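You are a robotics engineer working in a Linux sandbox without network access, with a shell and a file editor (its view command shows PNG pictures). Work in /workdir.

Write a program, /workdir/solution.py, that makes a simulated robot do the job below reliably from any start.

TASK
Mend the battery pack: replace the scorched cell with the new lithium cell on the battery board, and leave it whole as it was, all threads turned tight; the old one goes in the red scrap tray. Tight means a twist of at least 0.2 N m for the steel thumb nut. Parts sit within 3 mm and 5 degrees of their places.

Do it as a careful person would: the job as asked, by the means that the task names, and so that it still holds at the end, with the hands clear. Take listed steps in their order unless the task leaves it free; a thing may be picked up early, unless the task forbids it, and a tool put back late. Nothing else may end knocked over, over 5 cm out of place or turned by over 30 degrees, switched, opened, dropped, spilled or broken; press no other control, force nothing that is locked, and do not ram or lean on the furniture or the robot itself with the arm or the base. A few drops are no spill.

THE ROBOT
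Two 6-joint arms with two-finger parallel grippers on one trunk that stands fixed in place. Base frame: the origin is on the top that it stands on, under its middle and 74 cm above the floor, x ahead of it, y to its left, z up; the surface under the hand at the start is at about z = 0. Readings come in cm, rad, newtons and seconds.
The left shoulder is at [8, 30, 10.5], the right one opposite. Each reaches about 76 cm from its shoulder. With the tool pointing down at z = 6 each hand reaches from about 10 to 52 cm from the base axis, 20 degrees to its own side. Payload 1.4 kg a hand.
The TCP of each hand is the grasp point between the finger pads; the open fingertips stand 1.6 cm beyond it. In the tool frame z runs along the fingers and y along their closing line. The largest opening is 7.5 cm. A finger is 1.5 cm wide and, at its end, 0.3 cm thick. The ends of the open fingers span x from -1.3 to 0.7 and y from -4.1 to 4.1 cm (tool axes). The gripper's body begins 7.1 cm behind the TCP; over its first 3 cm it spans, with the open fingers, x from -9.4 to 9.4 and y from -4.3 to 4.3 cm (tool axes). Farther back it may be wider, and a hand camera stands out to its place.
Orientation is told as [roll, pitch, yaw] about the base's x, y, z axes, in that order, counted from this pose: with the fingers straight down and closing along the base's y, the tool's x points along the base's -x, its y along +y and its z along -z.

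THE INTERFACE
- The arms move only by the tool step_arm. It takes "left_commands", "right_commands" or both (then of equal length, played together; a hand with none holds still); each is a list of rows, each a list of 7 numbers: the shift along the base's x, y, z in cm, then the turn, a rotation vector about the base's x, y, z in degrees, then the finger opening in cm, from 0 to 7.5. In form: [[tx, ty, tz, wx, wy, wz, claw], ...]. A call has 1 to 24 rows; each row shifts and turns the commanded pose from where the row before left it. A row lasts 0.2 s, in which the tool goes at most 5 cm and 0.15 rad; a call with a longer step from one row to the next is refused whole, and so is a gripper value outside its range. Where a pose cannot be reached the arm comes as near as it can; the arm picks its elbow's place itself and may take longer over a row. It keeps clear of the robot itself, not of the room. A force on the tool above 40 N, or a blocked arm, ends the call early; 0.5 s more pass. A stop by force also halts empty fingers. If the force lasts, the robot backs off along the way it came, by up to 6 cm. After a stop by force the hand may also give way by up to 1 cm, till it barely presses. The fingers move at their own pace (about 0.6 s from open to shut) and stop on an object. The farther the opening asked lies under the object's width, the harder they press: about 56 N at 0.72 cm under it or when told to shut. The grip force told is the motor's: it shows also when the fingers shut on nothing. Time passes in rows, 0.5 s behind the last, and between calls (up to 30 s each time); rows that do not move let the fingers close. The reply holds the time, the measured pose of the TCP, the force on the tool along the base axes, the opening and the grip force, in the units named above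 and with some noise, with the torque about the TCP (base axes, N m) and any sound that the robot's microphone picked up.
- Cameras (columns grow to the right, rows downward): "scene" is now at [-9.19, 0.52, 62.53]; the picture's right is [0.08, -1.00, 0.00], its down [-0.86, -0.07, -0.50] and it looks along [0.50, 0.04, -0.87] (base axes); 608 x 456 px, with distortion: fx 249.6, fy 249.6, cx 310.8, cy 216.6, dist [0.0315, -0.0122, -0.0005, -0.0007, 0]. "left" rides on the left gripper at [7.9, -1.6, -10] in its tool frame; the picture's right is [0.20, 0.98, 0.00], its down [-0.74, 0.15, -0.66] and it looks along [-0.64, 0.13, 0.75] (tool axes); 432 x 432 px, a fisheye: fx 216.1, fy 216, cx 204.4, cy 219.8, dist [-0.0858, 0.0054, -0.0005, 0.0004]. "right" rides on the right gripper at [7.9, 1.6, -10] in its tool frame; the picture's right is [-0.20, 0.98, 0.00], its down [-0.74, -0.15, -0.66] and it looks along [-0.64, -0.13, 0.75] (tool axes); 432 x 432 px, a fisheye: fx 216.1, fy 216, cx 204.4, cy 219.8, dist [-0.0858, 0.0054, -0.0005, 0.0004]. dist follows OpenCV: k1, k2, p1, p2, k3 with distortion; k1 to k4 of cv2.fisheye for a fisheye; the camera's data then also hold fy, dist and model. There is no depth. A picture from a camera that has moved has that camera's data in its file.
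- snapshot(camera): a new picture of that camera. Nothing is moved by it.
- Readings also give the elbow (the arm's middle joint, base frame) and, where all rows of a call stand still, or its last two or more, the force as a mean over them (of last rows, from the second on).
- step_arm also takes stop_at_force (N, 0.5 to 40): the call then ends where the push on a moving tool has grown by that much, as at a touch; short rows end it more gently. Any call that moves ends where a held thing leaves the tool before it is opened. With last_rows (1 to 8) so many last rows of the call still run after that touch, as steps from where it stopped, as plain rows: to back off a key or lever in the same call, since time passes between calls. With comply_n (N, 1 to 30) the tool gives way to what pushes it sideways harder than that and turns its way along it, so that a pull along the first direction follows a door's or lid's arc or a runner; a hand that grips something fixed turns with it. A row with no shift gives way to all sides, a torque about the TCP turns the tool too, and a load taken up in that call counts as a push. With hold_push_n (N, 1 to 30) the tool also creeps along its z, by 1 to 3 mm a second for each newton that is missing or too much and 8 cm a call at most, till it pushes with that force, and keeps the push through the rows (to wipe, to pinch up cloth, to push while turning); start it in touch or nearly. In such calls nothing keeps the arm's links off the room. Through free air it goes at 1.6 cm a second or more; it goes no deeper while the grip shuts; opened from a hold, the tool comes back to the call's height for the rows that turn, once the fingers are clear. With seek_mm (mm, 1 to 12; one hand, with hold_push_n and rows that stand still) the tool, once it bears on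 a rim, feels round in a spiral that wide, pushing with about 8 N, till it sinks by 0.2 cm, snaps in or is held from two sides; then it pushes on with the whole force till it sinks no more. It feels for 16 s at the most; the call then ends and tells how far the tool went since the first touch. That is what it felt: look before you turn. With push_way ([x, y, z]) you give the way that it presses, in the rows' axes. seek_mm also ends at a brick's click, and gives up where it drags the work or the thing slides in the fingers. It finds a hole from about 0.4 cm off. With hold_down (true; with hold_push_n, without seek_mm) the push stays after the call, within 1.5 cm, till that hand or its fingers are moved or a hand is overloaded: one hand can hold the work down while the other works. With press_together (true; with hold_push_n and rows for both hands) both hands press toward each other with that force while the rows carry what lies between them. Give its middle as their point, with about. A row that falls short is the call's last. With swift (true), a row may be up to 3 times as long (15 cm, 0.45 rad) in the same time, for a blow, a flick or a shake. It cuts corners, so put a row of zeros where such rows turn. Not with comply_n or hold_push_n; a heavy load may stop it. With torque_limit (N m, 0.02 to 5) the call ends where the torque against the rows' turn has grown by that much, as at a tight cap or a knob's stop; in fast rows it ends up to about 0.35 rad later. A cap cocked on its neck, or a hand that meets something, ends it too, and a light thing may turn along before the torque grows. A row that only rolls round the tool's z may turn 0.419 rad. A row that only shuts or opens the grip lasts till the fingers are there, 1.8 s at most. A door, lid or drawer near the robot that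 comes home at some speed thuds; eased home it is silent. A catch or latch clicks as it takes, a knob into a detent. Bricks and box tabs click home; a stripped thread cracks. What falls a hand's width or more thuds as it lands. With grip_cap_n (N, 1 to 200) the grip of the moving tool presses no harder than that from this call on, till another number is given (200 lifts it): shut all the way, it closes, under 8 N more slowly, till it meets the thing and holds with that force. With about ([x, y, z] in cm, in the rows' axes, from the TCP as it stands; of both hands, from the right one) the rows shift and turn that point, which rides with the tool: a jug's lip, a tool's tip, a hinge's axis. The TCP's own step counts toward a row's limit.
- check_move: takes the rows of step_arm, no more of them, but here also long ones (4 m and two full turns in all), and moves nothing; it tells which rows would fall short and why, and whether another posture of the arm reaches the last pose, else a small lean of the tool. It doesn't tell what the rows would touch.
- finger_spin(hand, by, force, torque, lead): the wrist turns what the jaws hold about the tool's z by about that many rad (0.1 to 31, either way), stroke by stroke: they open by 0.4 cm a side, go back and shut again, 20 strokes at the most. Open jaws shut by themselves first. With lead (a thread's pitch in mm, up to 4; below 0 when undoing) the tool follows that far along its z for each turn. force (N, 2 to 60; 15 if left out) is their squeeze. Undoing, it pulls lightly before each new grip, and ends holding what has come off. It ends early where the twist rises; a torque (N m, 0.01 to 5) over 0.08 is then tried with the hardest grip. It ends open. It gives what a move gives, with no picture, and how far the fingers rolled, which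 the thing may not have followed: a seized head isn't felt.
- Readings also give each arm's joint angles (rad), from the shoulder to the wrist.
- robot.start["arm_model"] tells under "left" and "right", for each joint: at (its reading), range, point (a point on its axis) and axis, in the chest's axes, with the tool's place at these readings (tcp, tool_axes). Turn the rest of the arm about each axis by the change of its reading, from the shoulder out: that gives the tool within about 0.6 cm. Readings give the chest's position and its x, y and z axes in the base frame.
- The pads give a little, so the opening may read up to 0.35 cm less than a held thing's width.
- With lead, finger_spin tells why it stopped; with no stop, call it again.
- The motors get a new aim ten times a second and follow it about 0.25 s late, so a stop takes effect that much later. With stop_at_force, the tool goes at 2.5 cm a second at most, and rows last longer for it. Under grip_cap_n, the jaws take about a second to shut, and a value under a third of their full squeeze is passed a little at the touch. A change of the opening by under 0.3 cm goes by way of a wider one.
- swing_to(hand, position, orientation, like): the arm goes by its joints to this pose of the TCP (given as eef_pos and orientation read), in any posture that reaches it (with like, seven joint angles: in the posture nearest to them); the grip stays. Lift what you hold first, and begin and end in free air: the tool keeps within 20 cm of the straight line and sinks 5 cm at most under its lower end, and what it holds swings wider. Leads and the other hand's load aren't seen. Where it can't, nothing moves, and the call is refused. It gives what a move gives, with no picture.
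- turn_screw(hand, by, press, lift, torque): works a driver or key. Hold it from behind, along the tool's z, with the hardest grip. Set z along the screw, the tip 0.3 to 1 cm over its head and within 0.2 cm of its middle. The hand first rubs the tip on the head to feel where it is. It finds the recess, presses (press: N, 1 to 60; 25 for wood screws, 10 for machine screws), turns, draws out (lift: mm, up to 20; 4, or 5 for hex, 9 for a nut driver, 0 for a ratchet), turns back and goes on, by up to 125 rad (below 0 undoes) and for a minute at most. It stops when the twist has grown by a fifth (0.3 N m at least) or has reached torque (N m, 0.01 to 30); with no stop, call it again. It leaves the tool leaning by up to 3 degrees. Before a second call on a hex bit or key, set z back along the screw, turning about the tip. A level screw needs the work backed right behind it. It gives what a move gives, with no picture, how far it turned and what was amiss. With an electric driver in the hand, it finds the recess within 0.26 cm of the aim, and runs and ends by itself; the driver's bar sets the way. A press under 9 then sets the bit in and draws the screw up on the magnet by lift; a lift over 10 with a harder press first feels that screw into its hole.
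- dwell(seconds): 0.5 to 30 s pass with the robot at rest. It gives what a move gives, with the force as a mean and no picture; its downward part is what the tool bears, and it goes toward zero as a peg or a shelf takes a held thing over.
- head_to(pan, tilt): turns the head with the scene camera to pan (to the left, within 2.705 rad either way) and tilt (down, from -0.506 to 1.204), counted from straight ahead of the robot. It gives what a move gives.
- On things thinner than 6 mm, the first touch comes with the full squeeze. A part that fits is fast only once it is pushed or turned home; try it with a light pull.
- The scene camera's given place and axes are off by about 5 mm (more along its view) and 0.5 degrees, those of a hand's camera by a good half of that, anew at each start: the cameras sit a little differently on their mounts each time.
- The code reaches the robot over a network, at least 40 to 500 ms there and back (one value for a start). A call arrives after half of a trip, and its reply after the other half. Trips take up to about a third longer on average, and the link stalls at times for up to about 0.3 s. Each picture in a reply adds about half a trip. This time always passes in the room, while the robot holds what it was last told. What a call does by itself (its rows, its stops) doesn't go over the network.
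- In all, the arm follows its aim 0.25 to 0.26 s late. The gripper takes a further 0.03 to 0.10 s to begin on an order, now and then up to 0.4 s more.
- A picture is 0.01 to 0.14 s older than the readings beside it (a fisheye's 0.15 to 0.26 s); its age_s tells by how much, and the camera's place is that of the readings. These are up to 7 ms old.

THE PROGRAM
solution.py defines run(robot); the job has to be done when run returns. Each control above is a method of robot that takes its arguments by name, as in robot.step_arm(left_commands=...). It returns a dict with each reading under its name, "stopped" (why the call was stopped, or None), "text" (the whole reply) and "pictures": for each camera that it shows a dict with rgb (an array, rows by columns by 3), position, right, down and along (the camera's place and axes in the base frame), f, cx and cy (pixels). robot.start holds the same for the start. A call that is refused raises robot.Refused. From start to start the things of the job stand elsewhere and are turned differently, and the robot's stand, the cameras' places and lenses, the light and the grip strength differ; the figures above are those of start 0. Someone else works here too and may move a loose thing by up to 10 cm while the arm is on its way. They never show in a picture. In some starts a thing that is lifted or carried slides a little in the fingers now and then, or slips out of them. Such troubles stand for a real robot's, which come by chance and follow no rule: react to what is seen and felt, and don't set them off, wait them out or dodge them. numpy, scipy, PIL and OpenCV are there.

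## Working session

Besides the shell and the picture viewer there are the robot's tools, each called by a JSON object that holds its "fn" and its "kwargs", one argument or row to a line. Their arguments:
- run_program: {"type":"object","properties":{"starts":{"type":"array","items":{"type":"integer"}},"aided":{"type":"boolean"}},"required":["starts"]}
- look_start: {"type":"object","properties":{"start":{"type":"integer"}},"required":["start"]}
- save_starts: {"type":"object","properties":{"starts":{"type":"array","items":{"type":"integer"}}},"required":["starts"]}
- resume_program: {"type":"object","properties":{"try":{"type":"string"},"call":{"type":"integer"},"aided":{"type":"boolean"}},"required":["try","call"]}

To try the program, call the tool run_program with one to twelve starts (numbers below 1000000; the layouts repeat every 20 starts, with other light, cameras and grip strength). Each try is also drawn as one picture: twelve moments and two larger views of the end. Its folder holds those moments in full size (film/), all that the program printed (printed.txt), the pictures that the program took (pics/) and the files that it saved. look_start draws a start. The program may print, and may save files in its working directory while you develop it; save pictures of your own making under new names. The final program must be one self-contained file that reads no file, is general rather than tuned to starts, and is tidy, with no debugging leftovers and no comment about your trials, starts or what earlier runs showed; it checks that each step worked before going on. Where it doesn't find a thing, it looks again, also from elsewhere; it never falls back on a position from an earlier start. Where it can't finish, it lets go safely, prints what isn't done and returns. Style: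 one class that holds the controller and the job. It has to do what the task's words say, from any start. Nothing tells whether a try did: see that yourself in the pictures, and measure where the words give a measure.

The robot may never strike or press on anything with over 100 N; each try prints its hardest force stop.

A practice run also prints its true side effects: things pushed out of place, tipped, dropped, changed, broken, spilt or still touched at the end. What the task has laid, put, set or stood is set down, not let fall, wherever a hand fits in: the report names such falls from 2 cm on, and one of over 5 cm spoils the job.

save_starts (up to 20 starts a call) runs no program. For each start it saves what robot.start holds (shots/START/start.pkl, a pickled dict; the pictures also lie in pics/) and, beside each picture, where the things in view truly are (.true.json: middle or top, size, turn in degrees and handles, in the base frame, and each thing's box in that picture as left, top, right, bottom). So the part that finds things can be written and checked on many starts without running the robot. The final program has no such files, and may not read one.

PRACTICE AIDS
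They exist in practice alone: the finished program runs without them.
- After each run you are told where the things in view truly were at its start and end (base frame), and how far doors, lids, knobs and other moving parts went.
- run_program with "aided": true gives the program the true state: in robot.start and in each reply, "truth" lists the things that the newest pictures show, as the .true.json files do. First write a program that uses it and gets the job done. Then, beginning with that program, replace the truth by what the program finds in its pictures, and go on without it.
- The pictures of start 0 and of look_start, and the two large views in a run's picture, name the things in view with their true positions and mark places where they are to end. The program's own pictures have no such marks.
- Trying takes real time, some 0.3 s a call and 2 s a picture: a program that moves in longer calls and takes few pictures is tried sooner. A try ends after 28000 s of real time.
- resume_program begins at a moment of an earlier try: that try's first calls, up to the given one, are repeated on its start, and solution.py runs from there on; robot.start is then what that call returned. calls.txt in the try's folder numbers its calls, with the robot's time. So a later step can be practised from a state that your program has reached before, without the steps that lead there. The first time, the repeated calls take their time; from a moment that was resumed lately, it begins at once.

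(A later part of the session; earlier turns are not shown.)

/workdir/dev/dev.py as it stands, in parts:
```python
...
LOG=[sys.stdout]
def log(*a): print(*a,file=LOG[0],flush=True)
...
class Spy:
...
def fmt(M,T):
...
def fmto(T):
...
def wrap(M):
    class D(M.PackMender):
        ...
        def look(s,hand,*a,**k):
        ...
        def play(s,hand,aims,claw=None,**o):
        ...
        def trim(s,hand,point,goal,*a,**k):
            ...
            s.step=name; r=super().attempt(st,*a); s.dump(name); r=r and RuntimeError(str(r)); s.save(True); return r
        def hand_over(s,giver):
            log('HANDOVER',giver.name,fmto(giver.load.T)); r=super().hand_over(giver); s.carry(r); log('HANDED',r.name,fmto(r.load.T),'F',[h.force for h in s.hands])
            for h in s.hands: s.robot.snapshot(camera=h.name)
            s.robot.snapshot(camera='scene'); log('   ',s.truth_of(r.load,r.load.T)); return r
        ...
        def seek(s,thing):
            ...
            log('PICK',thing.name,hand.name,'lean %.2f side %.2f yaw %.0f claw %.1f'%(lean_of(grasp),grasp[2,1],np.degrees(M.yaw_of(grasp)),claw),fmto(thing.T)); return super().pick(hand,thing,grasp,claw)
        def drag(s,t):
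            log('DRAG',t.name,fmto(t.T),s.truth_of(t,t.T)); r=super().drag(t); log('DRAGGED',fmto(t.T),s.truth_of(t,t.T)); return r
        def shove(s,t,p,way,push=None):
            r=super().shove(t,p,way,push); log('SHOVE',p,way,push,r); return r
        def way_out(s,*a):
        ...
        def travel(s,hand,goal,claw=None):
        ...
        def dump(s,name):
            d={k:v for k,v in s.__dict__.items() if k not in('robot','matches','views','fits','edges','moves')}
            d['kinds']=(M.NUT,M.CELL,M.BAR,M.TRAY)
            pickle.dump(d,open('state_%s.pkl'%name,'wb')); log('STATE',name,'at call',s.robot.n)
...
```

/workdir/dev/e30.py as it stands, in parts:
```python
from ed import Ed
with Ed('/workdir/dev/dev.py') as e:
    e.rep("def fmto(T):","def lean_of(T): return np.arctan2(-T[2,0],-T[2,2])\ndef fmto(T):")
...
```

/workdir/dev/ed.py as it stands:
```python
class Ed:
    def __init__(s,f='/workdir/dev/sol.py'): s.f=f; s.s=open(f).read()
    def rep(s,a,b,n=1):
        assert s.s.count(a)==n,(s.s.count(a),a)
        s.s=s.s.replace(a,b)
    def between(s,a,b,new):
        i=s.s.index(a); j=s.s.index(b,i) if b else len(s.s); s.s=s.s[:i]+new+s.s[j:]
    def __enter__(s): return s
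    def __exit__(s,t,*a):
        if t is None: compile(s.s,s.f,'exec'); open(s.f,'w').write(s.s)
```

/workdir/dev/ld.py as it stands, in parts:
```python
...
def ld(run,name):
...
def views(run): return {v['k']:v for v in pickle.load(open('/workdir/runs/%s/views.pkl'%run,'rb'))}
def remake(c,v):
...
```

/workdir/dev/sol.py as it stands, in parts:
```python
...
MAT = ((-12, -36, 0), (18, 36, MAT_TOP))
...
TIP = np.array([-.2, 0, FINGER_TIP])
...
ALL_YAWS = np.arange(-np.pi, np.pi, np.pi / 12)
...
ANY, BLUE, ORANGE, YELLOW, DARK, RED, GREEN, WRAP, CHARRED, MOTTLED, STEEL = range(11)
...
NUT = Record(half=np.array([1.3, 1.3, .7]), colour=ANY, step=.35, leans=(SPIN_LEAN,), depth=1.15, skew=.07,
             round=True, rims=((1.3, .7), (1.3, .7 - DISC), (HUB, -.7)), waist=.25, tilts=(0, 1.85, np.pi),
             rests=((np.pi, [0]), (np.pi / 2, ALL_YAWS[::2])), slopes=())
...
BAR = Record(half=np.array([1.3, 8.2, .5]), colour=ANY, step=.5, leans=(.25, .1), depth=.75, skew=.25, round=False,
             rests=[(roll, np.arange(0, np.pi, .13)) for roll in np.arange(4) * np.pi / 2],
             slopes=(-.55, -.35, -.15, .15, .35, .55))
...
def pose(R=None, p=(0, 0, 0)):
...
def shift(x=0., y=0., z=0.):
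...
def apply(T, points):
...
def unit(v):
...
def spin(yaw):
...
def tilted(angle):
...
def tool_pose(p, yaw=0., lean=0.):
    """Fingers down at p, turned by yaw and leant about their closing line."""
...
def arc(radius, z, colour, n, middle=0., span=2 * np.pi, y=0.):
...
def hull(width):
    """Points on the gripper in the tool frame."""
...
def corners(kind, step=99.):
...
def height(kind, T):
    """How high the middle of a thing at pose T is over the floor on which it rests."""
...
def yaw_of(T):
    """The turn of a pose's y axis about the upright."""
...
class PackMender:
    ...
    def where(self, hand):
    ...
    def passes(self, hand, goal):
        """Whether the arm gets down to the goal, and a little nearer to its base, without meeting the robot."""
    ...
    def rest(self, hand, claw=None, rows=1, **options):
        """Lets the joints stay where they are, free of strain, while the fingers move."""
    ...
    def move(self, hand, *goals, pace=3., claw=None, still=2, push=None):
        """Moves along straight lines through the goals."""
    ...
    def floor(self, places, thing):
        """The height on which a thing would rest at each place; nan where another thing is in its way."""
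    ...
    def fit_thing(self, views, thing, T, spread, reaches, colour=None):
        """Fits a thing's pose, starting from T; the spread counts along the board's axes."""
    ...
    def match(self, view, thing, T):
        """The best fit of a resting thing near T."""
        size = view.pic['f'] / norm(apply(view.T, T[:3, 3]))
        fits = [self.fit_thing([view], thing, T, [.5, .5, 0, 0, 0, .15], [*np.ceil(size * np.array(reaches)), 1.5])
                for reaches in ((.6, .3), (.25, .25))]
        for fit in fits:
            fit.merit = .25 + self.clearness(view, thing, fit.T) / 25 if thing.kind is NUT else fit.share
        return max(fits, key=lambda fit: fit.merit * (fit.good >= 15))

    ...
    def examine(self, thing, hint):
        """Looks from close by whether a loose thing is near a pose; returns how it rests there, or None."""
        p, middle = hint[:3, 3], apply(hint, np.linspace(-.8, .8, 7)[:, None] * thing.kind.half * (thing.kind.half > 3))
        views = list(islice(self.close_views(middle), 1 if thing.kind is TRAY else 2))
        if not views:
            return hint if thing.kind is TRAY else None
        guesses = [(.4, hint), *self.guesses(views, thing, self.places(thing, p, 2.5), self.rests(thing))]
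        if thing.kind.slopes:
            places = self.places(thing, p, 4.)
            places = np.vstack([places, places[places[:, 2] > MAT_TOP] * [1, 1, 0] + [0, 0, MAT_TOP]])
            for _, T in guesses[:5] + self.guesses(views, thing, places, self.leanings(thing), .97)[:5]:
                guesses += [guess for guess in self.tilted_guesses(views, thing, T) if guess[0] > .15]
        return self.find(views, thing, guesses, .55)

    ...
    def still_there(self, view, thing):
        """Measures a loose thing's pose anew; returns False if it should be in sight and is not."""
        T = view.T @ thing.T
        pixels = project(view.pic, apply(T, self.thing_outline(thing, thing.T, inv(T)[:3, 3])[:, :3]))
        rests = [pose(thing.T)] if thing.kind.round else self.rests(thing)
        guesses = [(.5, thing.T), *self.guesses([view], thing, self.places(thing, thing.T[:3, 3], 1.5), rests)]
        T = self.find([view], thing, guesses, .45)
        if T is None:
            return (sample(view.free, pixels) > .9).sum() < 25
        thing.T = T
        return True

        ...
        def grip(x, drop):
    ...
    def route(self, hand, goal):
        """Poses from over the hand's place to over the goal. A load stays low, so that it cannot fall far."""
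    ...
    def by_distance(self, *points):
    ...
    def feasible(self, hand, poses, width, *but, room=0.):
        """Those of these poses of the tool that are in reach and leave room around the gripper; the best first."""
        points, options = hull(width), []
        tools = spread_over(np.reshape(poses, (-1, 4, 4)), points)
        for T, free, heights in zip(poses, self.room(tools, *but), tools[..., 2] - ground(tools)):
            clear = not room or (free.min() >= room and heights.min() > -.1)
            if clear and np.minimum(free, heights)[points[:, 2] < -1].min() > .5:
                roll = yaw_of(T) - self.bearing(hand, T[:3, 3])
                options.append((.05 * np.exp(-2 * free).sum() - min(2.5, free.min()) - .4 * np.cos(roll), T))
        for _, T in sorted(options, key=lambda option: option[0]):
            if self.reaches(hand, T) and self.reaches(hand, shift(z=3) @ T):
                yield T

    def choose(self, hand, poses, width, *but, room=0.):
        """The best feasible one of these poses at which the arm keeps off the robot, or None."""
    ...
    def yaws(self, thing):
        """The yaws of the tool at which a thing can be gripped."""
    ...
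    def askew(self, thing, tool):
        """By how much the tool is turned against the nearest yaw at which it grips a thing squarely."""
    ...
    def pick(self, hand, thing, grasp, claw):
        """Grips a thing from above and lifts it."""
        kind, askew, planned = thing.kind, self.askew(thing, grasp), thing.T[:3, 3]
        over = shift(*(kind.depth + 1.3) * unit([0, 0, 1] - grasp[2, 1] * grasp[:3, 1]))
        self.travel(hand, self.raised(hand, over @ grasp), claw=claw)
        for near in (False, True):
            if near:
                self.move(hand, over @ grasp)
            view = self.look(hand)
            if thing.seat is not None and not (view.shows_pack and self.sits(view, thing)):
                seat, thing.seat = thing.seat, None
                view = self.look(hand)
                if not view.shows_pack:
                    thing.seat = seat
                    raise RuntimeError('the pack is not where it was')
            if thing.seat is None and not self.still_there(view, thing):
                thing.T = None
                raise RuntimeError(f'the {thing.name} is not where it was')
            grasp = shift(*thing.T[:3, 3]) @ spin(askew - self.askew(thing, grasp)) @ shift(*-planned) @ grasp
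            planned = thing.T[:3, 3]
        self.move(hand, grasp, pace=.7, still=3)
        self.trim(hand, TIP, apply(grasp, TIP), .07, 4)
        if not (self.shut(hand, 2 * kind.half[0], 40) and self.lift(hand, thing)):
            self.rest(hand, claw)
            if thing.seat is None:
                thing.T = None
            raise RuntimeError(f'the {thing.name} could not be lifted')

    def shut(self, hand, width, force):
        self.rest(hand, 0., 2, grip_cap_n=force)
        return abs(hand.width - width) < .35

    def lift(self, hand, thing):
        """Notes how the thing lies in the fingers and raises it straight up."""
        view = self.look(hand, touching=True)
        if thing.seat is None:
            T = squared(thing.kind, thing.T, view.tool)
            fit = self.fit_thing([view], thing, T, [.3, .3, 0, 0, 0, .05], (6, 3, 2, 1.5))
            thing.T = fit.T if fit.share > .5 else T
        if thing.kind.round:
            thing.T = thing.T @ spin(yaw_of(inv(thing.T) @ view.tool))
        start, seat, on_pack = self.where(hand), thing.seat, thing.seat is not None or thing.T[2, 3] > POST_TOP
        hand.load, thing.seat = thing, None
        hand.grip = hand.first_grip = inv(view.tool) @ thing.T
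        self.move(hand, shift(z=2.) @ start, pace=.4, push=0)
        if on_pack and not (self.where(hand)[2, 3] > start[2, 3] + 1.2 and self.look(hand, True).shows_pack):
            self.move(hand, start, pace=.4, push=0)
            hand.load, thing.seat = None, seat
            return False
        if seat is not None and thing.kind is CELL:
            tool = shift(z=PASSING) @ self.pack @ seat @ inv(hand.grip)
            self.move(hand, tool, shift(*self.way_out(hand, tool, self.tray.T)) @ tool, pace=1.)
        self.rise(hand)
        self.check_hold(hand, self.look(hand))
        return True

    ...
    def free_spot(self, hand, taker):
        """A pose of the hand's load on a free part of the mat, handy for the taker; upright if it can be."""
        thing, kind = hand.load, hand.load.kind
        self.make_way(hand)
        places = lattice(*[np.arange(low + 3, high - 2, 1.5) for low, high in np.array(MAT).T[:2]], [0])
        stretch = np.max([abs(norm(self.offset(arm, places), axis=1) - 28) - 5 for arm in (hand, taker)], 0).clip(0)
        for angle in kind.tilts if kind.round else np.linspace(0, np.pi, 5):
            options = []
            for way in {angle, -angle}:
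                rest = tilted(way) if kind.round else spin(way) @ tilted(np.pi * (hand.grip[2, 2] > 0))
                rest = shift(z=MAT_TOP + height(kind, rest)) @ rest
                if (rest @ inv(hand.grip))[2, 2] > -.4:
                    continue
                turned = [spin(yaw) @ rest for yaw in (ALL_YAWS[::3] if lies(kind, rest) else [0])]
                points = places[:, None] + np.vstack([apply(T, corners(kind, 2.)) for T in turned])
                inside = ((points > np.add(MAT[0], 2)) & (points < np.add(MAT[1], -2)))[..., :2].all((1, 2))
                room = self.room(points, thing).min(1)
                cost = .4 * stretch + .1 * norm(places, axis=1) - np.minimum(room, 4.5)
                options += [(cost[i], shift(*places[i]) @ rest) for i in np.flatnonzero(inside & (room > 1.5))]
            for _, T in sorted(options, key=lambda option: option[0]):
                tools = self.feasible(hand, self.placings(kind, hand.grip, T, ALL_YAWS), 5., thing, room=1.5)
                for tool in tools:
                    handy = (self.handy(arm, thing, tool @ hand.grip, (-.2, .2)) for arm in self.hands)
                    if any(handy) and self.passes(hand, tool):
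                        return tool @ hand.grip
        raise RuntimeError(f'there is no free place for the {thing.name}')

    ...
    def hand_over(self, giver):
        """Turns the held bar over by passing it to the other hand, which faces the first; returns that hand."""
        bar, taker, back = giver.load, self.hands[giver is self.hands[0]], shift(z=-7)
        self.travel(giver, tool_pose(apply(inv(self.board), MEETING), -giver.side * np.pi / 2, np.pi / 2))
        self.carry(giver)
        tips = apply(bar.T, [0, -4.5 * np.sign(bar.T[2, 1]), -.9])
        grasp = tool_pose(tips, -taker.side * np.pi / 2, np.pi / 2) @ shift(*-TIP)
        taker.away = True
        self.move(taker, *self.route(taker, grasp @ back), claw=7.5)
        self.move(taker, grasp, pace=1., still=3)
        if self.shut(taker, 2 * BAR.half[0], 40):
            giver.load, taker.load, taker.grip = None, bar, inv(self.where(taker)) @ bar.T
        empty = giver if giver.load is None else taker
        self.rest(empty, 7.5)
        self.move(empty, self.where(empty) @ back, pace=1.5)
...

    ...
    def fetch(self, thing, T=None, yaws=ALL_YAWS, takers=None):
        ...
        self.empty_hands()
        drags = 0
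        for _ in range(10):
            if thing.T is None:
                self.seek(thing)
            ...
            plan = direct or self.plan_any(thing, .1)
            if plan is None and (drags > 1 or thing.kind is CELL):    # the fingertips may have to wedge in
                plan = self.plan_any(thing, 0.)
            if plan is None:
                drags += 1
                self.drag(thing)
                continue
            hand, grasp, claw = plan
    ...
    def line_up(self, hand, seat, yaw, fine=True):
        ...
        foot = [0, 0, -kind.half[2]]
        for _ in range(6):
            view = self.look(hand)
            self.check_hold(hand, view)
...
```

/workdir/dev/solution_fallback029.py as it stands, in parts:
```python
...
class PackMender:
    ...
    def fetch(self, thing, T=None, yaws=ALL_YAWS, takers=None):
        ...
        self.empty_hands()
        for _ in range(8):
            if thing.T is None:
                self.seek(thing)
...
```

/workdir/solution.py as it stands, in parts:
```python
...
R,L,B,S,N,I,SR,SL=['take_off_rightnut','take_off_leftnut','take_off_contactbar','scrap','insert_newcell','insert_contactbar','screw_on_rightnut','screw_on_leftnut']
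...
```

```bash
cd /workdir/dev; cat > t86.py <<'P'
from ld import *
import glob,re
LOG[0]=open(os.devnull,'w')
for run in ('031_start88','031_start85','031_start93','031_start89','031_start94','029_start107','029_start108','029_start110','029_start100','029_start101','029_start103','029_start105'):
    c=ld(run,'find_scorched'); V=views(run); L=open('/workdir/runs/%s/log.txt'%run).read().split('\n'); out=[]
    for i,l in enumerate(L):
        if l.startswith('PICK contact bar') and ' 9.2' not in l and len(out)<3:
            blk=L[i+1:i+10]; ks=[int(x.split()[1]) for x in blk if x.startswith(' look')]; hold=[x for x in blk if x.startswith('   hold')]
            if len(ks)<4 or not hold: continue
            zs=[]
            for k in ks[:3]:
                h,view=remake(c,V[k]); T=V[ks[2]]['things'][0][1]; T=T.copy(); T[2,3]=1.5
                f=c.fit_thing([view],c.bar,T,[.5,.5,.2,0,0,.15],(8,4,1.5)); g=c.fit_thing([view],c.bar,T,[.5,.5,0,0,0,.15],(8,4,1.5))
                zs.append('%.2f(%.2f/%.2f)'%(f.T[2,3]-1.5,f.share,g.share))
            out.append(' '.join(zs)+' hold '+re.search(r'd (\[.*?\])',hold[0]).group(1)+str(T[:2,3].round(1)))
    print(run,*out,sep='\n    ')
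P
python3 t86.py
```

```text
031_start88
    -0.00(0.79/0.78) -0.20(0.85/0.73) -0.34(0.80/0.55) hold [-0.02 -0.11  0.41][10.5 -2.4]
    -0.02(0.77/0.77) -0.22(0.87/0.77) -0.24(0.80/0.63) hold [-0.03 -0.08  0.33][10.4 -1.9]
    -0.00(0.78/0.77) -0.21(0.84/0.78) -0.25(0.81/0.62) hold [-0.03 -0.08  0.33][10.2 -1.7]
031_start85
    0.00(0.80/0.79) -0.21(0.86/0.77) -0.19(0.80/0.68) hold [-0.01 -0.06  0.27][10.4 -1.5]
    0.01(0.84/0.85) -0.03(0.84/0.81) -0.16(0.73/0.66) hold [0. 0. 0.][ 8.2 -0.2]
    0.03(0.81/0.82) -0.18(0.91/0.85) -0.14(0.86/0.77) hold [-0.12 -0.05  0.2 ][10.4 -3.1]
031_start93
    0.09(0.76/0.76) 0.01(0.89/0.89) -0.03(0.78/0.78) hold [0. 0. 0.][10.4  5.9]
    -0.05(0.80/0.80) 0.02(0.64/0.64) 0.07(0.46/0.49) hold [0. 0. 0.][5.5 3.1]
    0.06(0.83/0.82) -0.01(0.84/0.84) 0.01(0.79/0.78) hold [0. 0. 0.][10.7  7.4]
031_start89
    -0.01(0.73/0.73) 0.04(0.72/0.71) 0.08(0.67/0.68) hold [ 0.01  0.13 -0.11][12.1 25.8]
031_start94
    -0.05(0.81/0.81) 0.04(0.68/0.70) 0.03(0.76/0.73) hold [0. 0. 0.][ -7.6 -21.3]
029_start107
    -0.00(0.82/0.82) 0.35(0.82/0.60) 0.21(0.67/0.61) hold [0. 0. 0.][10.4 -1.6]
029_start108
    0.07(0.83/0.85) -0.07(0.85/0.83) -0.00(0.79/0.79) hold [-0.02 -0.16  0.07][10.6 -1.4]
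029_start110
    0.06(0.85/0.86) 0.21(0.84/0.73) 0.15(0.86/0.66) hold [0. 0. 0.][10.4 -1.2]
029_start100
    0.17(0.83/0.80) 0.17(0.87/0.70) 0.15(0.82/0.68) hold [0. 0. 0.][12.1 19.3]
029_start101
    0.15(0.82/0.81) 0.02(0.84/0.83) 0.05(0.78/0.76) hold [0. 0. 0.][ -7.7 -15.2]
029_start103
    -0.06(0.66/0.67) 0.03(0.81/0.83) 0.04(0.78/0.79) hold [0. 0. 0.][ -6.3 -21.2]
029_start105
    0.16(0.78/0.74) 0.06(0.88/0.86) 0.05(0.80/0.81) hold [0. 0. 0.][-7.4 11.7]
```

```bash
cd /workdir/dev; cat > e32.py <<'P'
from ed import Ed
with Ed() as e:
    # ground check only for grasps
    e.rep("clear = not room or (free.min() >= room and heights.min() > -.1)",
          "clear = not room or (free.min() >= room and (hand.load is not None or heights.min() > -.3))")
    # the bar's own size tells its height
    e.rep("""        fits = [self.fit_thing([view], thing, T, [.5, .5, 0, 0, 0, .15], [*np.ceil(size * np.array(reaches)), 1.5])
                for reaches in ((.6, .3), (.25, .25))]
""","""        spread = [.5, .5, .2 * (thing.kind is BAR), 0, 0, .15]    # the bar is long enough to tell its own height
        fits = [self.fit_thing([view], thing, T, spread, [*np.ceil(size * np.array(reaches)), 1.5])
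                for reaches in ((.6, .3), (.25, .25))]
""")
    e.rep("fit = self.fit_thing([view], thing, T, [.3, .3, 0, 0, 0, .05], (6, 3, 2, 1.5))",
          "fit = self.fit_thing([view], thing, T, [.3, .3, .1 * (thing.kind is BAR), 0, 0, .05], (6, 3, 2, 1.5))")
    e.rep("""        guesses = [(.4, hint), *self.guesses(views, thing, self.places(thing, p, 2.5), self.rests(thing))]
        if thing.kind.slopes:
            places = self.places(thing, p, 4.)
""","""        places = self.places(thing, p, 4. if thing.kind.slopes else 2.5)
        guesses = [(.4, hint), *self.guesses(views, thing, places, self.rests(thing))]
        if thing.kind.slopes:
""")
    # a nut may be the other way up
    e.rep("""        rests = [pose(thing.T)] if thing.kind.round else self.rests(thing)
""","""        flips = (0, np.pi) if thing.kind is NUT else (0,)
        rests = [pose(thing.T) @ tilted(flip) for flip in flips] if thing.kind.round else self.rests(thing)
""")
    e.rep("""        kind, askew, planned = thing.kind, self.askew(thing, grasp), thing.T[:3, 3]
""","""        kind, askew, planned = thing.kind, self.askew(thing, grasp), thing.T
""")
    e.rep("""            grasp = shift(*thing.T[:3, 3]) @ spin(askew - self.askew(thing, grasp)) @ shift(*-planned) @ grasp
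            planned = thing.T[:3, 3]
""","""            if thing.T[:3, 2] @ planned[:3, 2] < 0:
                raise RuntimeError(f'the {thing.name} is the other way up')
            grasp = shift(*thing.T[:3, 3]) @ spin(askew - self.askew(thing, grasp)) @ shift(*-planned[:3, 3]) @ grasp
            planned = thing.T
""")
    e.rep("""        self.rest(hand, 0., 2, grip_cap_n=force)
""","""        \"\"\"Shuts the fingers; returns whether they hold something of this width.\"\"\"
        self.rest(hand, 0., 2, grip_cap_n=force)
        if hand.width > width + .15:
            self.play(hand, [hand.aim] * 3)
""")
    # last resort for a place
    e.rep("        for angle in kind.tilts if kind.round else np.linspace(0, np.pi, 5):\n",
          "        for margin, angle in product((1.5, .4), kind.tilts if kind.round else np.linspace(0, np.pi, 5)):\n")
    e.rep("np.flatnonzero(inside & (room > 1.5))]","np.flatnonzero(inside & (room > margin))]")
    e.rep("ALL_YAWS), 5., thing, room=1.5)","ALL_YAWS), 5., thing, room=margin)")
    e.rep("if any(handy) and self.passes(hand, tool):","if (margin < 1 or any(handy)) and self.passes(hand, tool):")
    e.between("    def shove(","    def hand_over(",'''    def shove(self, thing, p, way):
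        """Moves the shut fingertips level from p along the way; returns whether a hand could."""
        step, down = shift(*way), shift(z=-.35)
        for lean, hand in product((.2, -.1, .5, -.35), self.by_distance(p)):
            starts = [inv(down) @ tool_pose(p, yaw, lean) @ shift(*-TIP) for yaw in ALL_YAWS]
            starts = [T for T in starts if self.room(apply(step @ T, hull(0.)), thing).min() > .2]
            start = self.choose(hand, starts, 0., room=.15)
            if start is not None and self.reaches(hand, step @ start):
                self.travel(hand, shift(z=2) @ start, claw=.3)
                self.look(hand)
                self.move(hand, start, pace=.7)
                self.trim(hand, TIP, apply(start, TIP), .05, 3)
                self.move(hand, down @ start, step @ down @ start, pace=.4, push=0)
                self.move(hand, shift(z=2) @ self.where(hand), pace=.5)
                return True
        return False

    def tip_over(self, thing):
        """Pushes a nut or bar that stands on its edge over; right way up, if there is room."""
        top, axis = thing.T[:3, 3] + [0, 0, .55], unit(thing.T[:3, 2] * [1, 1, 0])
        if not any(self.shove(thing, top - 2.4 * way, 3 * way) for way in (-axis, axis)):
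            return self.push_out(thing)
        self.seek(thing)

    def push_out(self, thing):
        """Pushes a thing that cannot be gripped where it is into the open."""
        kind, T = thing.kind, thing.T
        middle, ways = T[:3, 3], np.vstack([arc(4.5, 0, ANY, 16, 0, span)[:, :3] for span in (2 * np.pi,)])
        ways = apply(spin(yaw_of(T) + np.pi / 16), ways)
        points = apply(T, corners(kind, 2.) * .8) + [0, 0, .1]
        room = self.room(points + ways[:, None, None] * np.linspace(0, 1, 7)[:, None, None], thing)
        inside = np.minimum(middle + ways - MAT[0], MAT[1] - middle - ways)[:, :2].min(1)
        merit = room[:, -1].clip(0, 4).mean(1) + .5 * inside.clip(max=4) - 20 * (room < .05).mean((1, 2))
        for way in ways[np.argsort(-merit)[:9]]:
            way_in = unit(way) * (.9 + min(kind.half / (abs(unit(way) @ T[:3, :3]) + 1e-9)))
            p = middle - way_in
            p[2] = max(middle[2] - .1, self.floor(p[None], thing)[0])
            if p[2] < middle[2] + height(kind, T) - .25 and self.shove(thing, p, 1.25 * way):
                thing.T = shift(*.8 * way) @ T
                return self.seek(thing)
        raise RuntimeError(f'the {thing.name} is out of reach')

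''')
    e.rep("""        middle, ways = T[:3, 3], np.vstack([arc(4.5, 0, ANY, 16, 0, span)[:, :3] for span in (2 * np.pi,)])
        ways = apply(spin(yaw_of(T) + np.pi / 16), ways)
""","""        middle, ways = T[:3, 3], arc(4.5, 0, ANY, 16, min(self.yaws(thing)) + np.pi / 16)[:, :3]
""")
    e.rep("""            way_in = unit(way) * (.9 + min(kind.half / (abs(unit(way) @ T[:3, :3]) + 1e-9)))
            p = middle - way_in
""","""            p = middle - unit(way) * (.9 + min(kind.half / (abs(unit(way) @ T[:3, :3]) + 1e-9)))
""")
    e.rep("        drags = 0\n","        pushes = 0\n")
    e.rep("(drags > 1 or","(pushes > 1 or")
    e.rep("""                drags += 1
                self.drag(thing)
""","""                pushes += 1
                self.push_out(thing)
""")
    e.rep("tips = apply(bar.T, [0, -4.5 * np.sign(bar.T[2, 1]), -.9])","tips = apply(bar.T, [0, -4.5 * np.sign(bar.T[2, 1]), -.9 * np.sign(giver.grip[2, 2])])")
    e.rep("self.move(taker, *self.route(taker, grasp @ back), claw=7.5)","self.move(taker, *self.route(taker, grasp @ back), claw=6.5)")
    e.rep("self.rest(empty, 7.5)","self.rest(empty, 6.5, 3)")
    e.rep("        for _ in range(6):\n            try:","        for _ in range(8):\n            try:")
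with Ed('/workdir/dev/dev.py') as e:
    e.rep("def drag(s,t):","def push_out(s,t):"); e.rep("super().drag(t)","super().push_out(t)")
    e.rep("""def shove(s,t,p,way,push=None):
            r=super().shove(t,p,way,push); log('SHOVE',p,way,push,r); return r""","""def shove(s,t,p,way):
            r=super().shove(t,p,way); log('SHOVE',p,way,r); return r
        def shut(s,hand,*a):
            n=s.robot.n; r=super().shut(hand,*a)
            if not r or s.robot.n>n+1: log('   SHUT',r,s.robot.n-n,hand.width,hand.force)
            return r""")
    e.rep("'fits','edges','moves')}","'fits','edges','moves') and not callable(v)}")
P
python3 e32.py; cat > t87.py <<'P'
from ld import *
LOG[0]=sys.stdout
import time
def offline(c):
    c.passes=lambda *a:True; c.make_way=lambda h:None
    for h in c.hands: h.q=h.zero.copy()
    c.travel=lambda h,g,claw=None:print('   travel',h.name,fmt(M,g),'tip',apply(g,TIP)); c.look=lambda h:None; c.move=lambda *a,**k:None; c.trim=lambda *a:None; c.seek=lambda t:None
for run,name,which,T in (('031_start88','t2','bar',None),('031_start93','t2','bar',shift(5.61,3.05,1.5)),('030_start77','t3','bar',None),('031_start93','t2','bar',shift(-5.61,1,1.5)),('031_start93','t2','bar',shift(3.2,1,2.05)),('030_start75','t2','old',None)):
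    c=ld(run,name); offline(c); t=getattr(c,which)
    if T is not None: t.T=T
    print(run); t0=time.time()
    try: c.push_out(t)
    except RuntimeError as e: print(e)
    print('%.1fs'%(time.time()-t0))
for run in ('031_start84','031_start86','031_start87','031_start95'):
    c=ld(run,'withdraw'); offline(c); h=[h for h in c.hands if h.load is not None][0]; print(run,fmto(c.free_spot(h,h)),apply(inv(h.grip),TIP))
P
python3 t87.py | cut -c1-170
```

```text
031_start88
DRAG contact bar [ 6.02 -0.39  1.57] tilt [-2.6 -0.1] yaw 0.2 
SHOVE [3.88 0.48 1.55] [ 5.2  -2.13  0.  ] False
SHOVE [ 3.89 -1.28  1.55] [5.19 2.17 0.  ] False
SHOVE [ 3.81 -0.4   1.55] [5.62 0.02 0.  ] False
SHOVE [4.07 1.54 1.55] [ 3.99 -3.96  0.  ] False
SHOVE [ 4.08 -2.34  1.55] [3.96 3.99 0.  ] False
SHOVE [4.36 3.57 1.55] [ 2.17 -5.19  0.  ] False
SHOVE [ 4.38 -4.37  1.55] [2.13 5.2  0.  ] False
   travel left [5.46 8.71 5.4 ] tilt [-11.4  -0. ] yaw 0.0 tip [5.98 8.71 3.82]
SHOVE [5.98 8.71 1.47] [ 0.02 -5.62  0.  ] True
DRAGGED [ 6.03 -3.99  1.57] tilt [-2.6 -0.1] yaw 0.2 
3.0s
031_start93
DRAG contact bar [5.61 3.05 1.5 ] tilt [0. 0.] yaw 0.0 
SHOVE [3.48 2.17 1.55] [5.2  2.15 0.  ] False
SHOVE [3.41 3.05 1.55] [5.62 0.   0.  ] False
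SHOVE [3.67 1.11 1.55] [3.98 3.98 0.  ] False
SHOVE [3.48 3.93 1.55] [ 5.2  -2.15  0.  ] False
SHOVE [3.67 4.99 1.55] [ 3.98 -3.98  0.  ] False
SHOVE [ 3.97 -0.92  1.55] [2.15 5.2  0.  ] False
SHOVE [3.97 7.02 1.55] [ 2.15 -5.2   0.  ] False
   travel right [ 5.61 -7.02  5.1 ] tilt [  0.  -27.5] yaw 90.0 tip [ 5.61 -6.05  3.75]
SHOVE [ 5.61 -6.05  1.4 ] [0.   5.62 0.  ] True
DRAGGED [5.61 6.65 1.5 ] tilt [0. 0.] yaw 0.0 
3.1s
030_start77
DRAG contact bar [ 5.9  -1.01  1.5 ] tilt [0. 0.] yaw 0.1 
   travel right [ 3.76 -0.09  5.56] tilt [ 1.5 -5.5] yaw -75.0 tip [ 3.77 -0.13  3.9 ]
SHOVE [ 3.77 -0.13  1.55] [ 5.2  -2.14  0.  ] True
DRAGGED [ 9.23 -2.38  1.5 ] tilt [0. 0.] yaw 0.1 
0.2s
031_start93
DRAG contact bar [-5.61  1.    1.5 ] tilt [0. 0.] yaw 0.0 
SHOVE [-3.67  2.94  1.55] [-3.98 -3.98  0.  ] False
SHOVE [-3.67 -0.94  1.55] [-3.98  3.98  0.  ] False
SHOVE [-3.97  4.97  1.55] [-2.15 -5.2   0.  ] False
SHOVE [-3.48  0.12  1.55] [-5.2   2.15  0.  ] False
SHOVE [-3.48  1.88  1.55] [-5.2  -2.15  0.  ] False
SHOVE [-3.97 -2.97  1.55] [-2.15  5.2   0.  ] False
SHOVE [-3.41  1.    1.55] [-5.62 -0.    0.  ] False
   travel right [-5.16 -8.36  5.33] tilt [ 9.9 -5.7] yaw 150.0 tip [-5.61 -8.1   3.75]
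SHOVE [-5.61 -8.1   1.4 ] [0.   5.62 0.  ] True
DRAGGED [-5.61  4.6   1.5 ] tilt [0. 0.] yaw 0.0 
2.9s
031_start93
DRAG contact bar [3.2  1.   2.05] tilt [0. 0.] yaw 0.0 
   travel left [2.75 9.84 5.88] tilt [-9.9 -5.7] yaw 30.0 tip [ 3.2 10.1  4.3]
SHOVE [ 3.2  10.1   1.95] [ 0.   -5.62  0.  ] True
DRAGGED [ 3.2  -2.6   2.05] tilt [0. 0.] yaw 0.0 
0.1s
030_start75
DRAG scorched cell [22.38  7.67  1.  ] tilt [  5.9 -56.9] yaw -32.1 
SHOVE [21.95 11.8   0.9 ] [ 0.58 -5.59  0.  ] False
the scorched cell is out of reach
0.4s
031_start84 [-7.5 13.5  1.7] tilt [0. 0.] yaw 75.0 [ 0.09 -0.01 -0.65]
031_start86 [-7.5 13.5  1.7] tilt [0. 0.] yaw 30.0 [ 0.08  0.07 -0.64]
031_start87 [ -7.5 -13.5   1.7] tilt [0. 0.] yaw -30.0 [ 0.11 -0.05 -0.66]
031_start95 [12.  19.5  1.5] tilt [ 0. -0.] yaw -0.0 [ 0.03 -0.07 -0.33]
```

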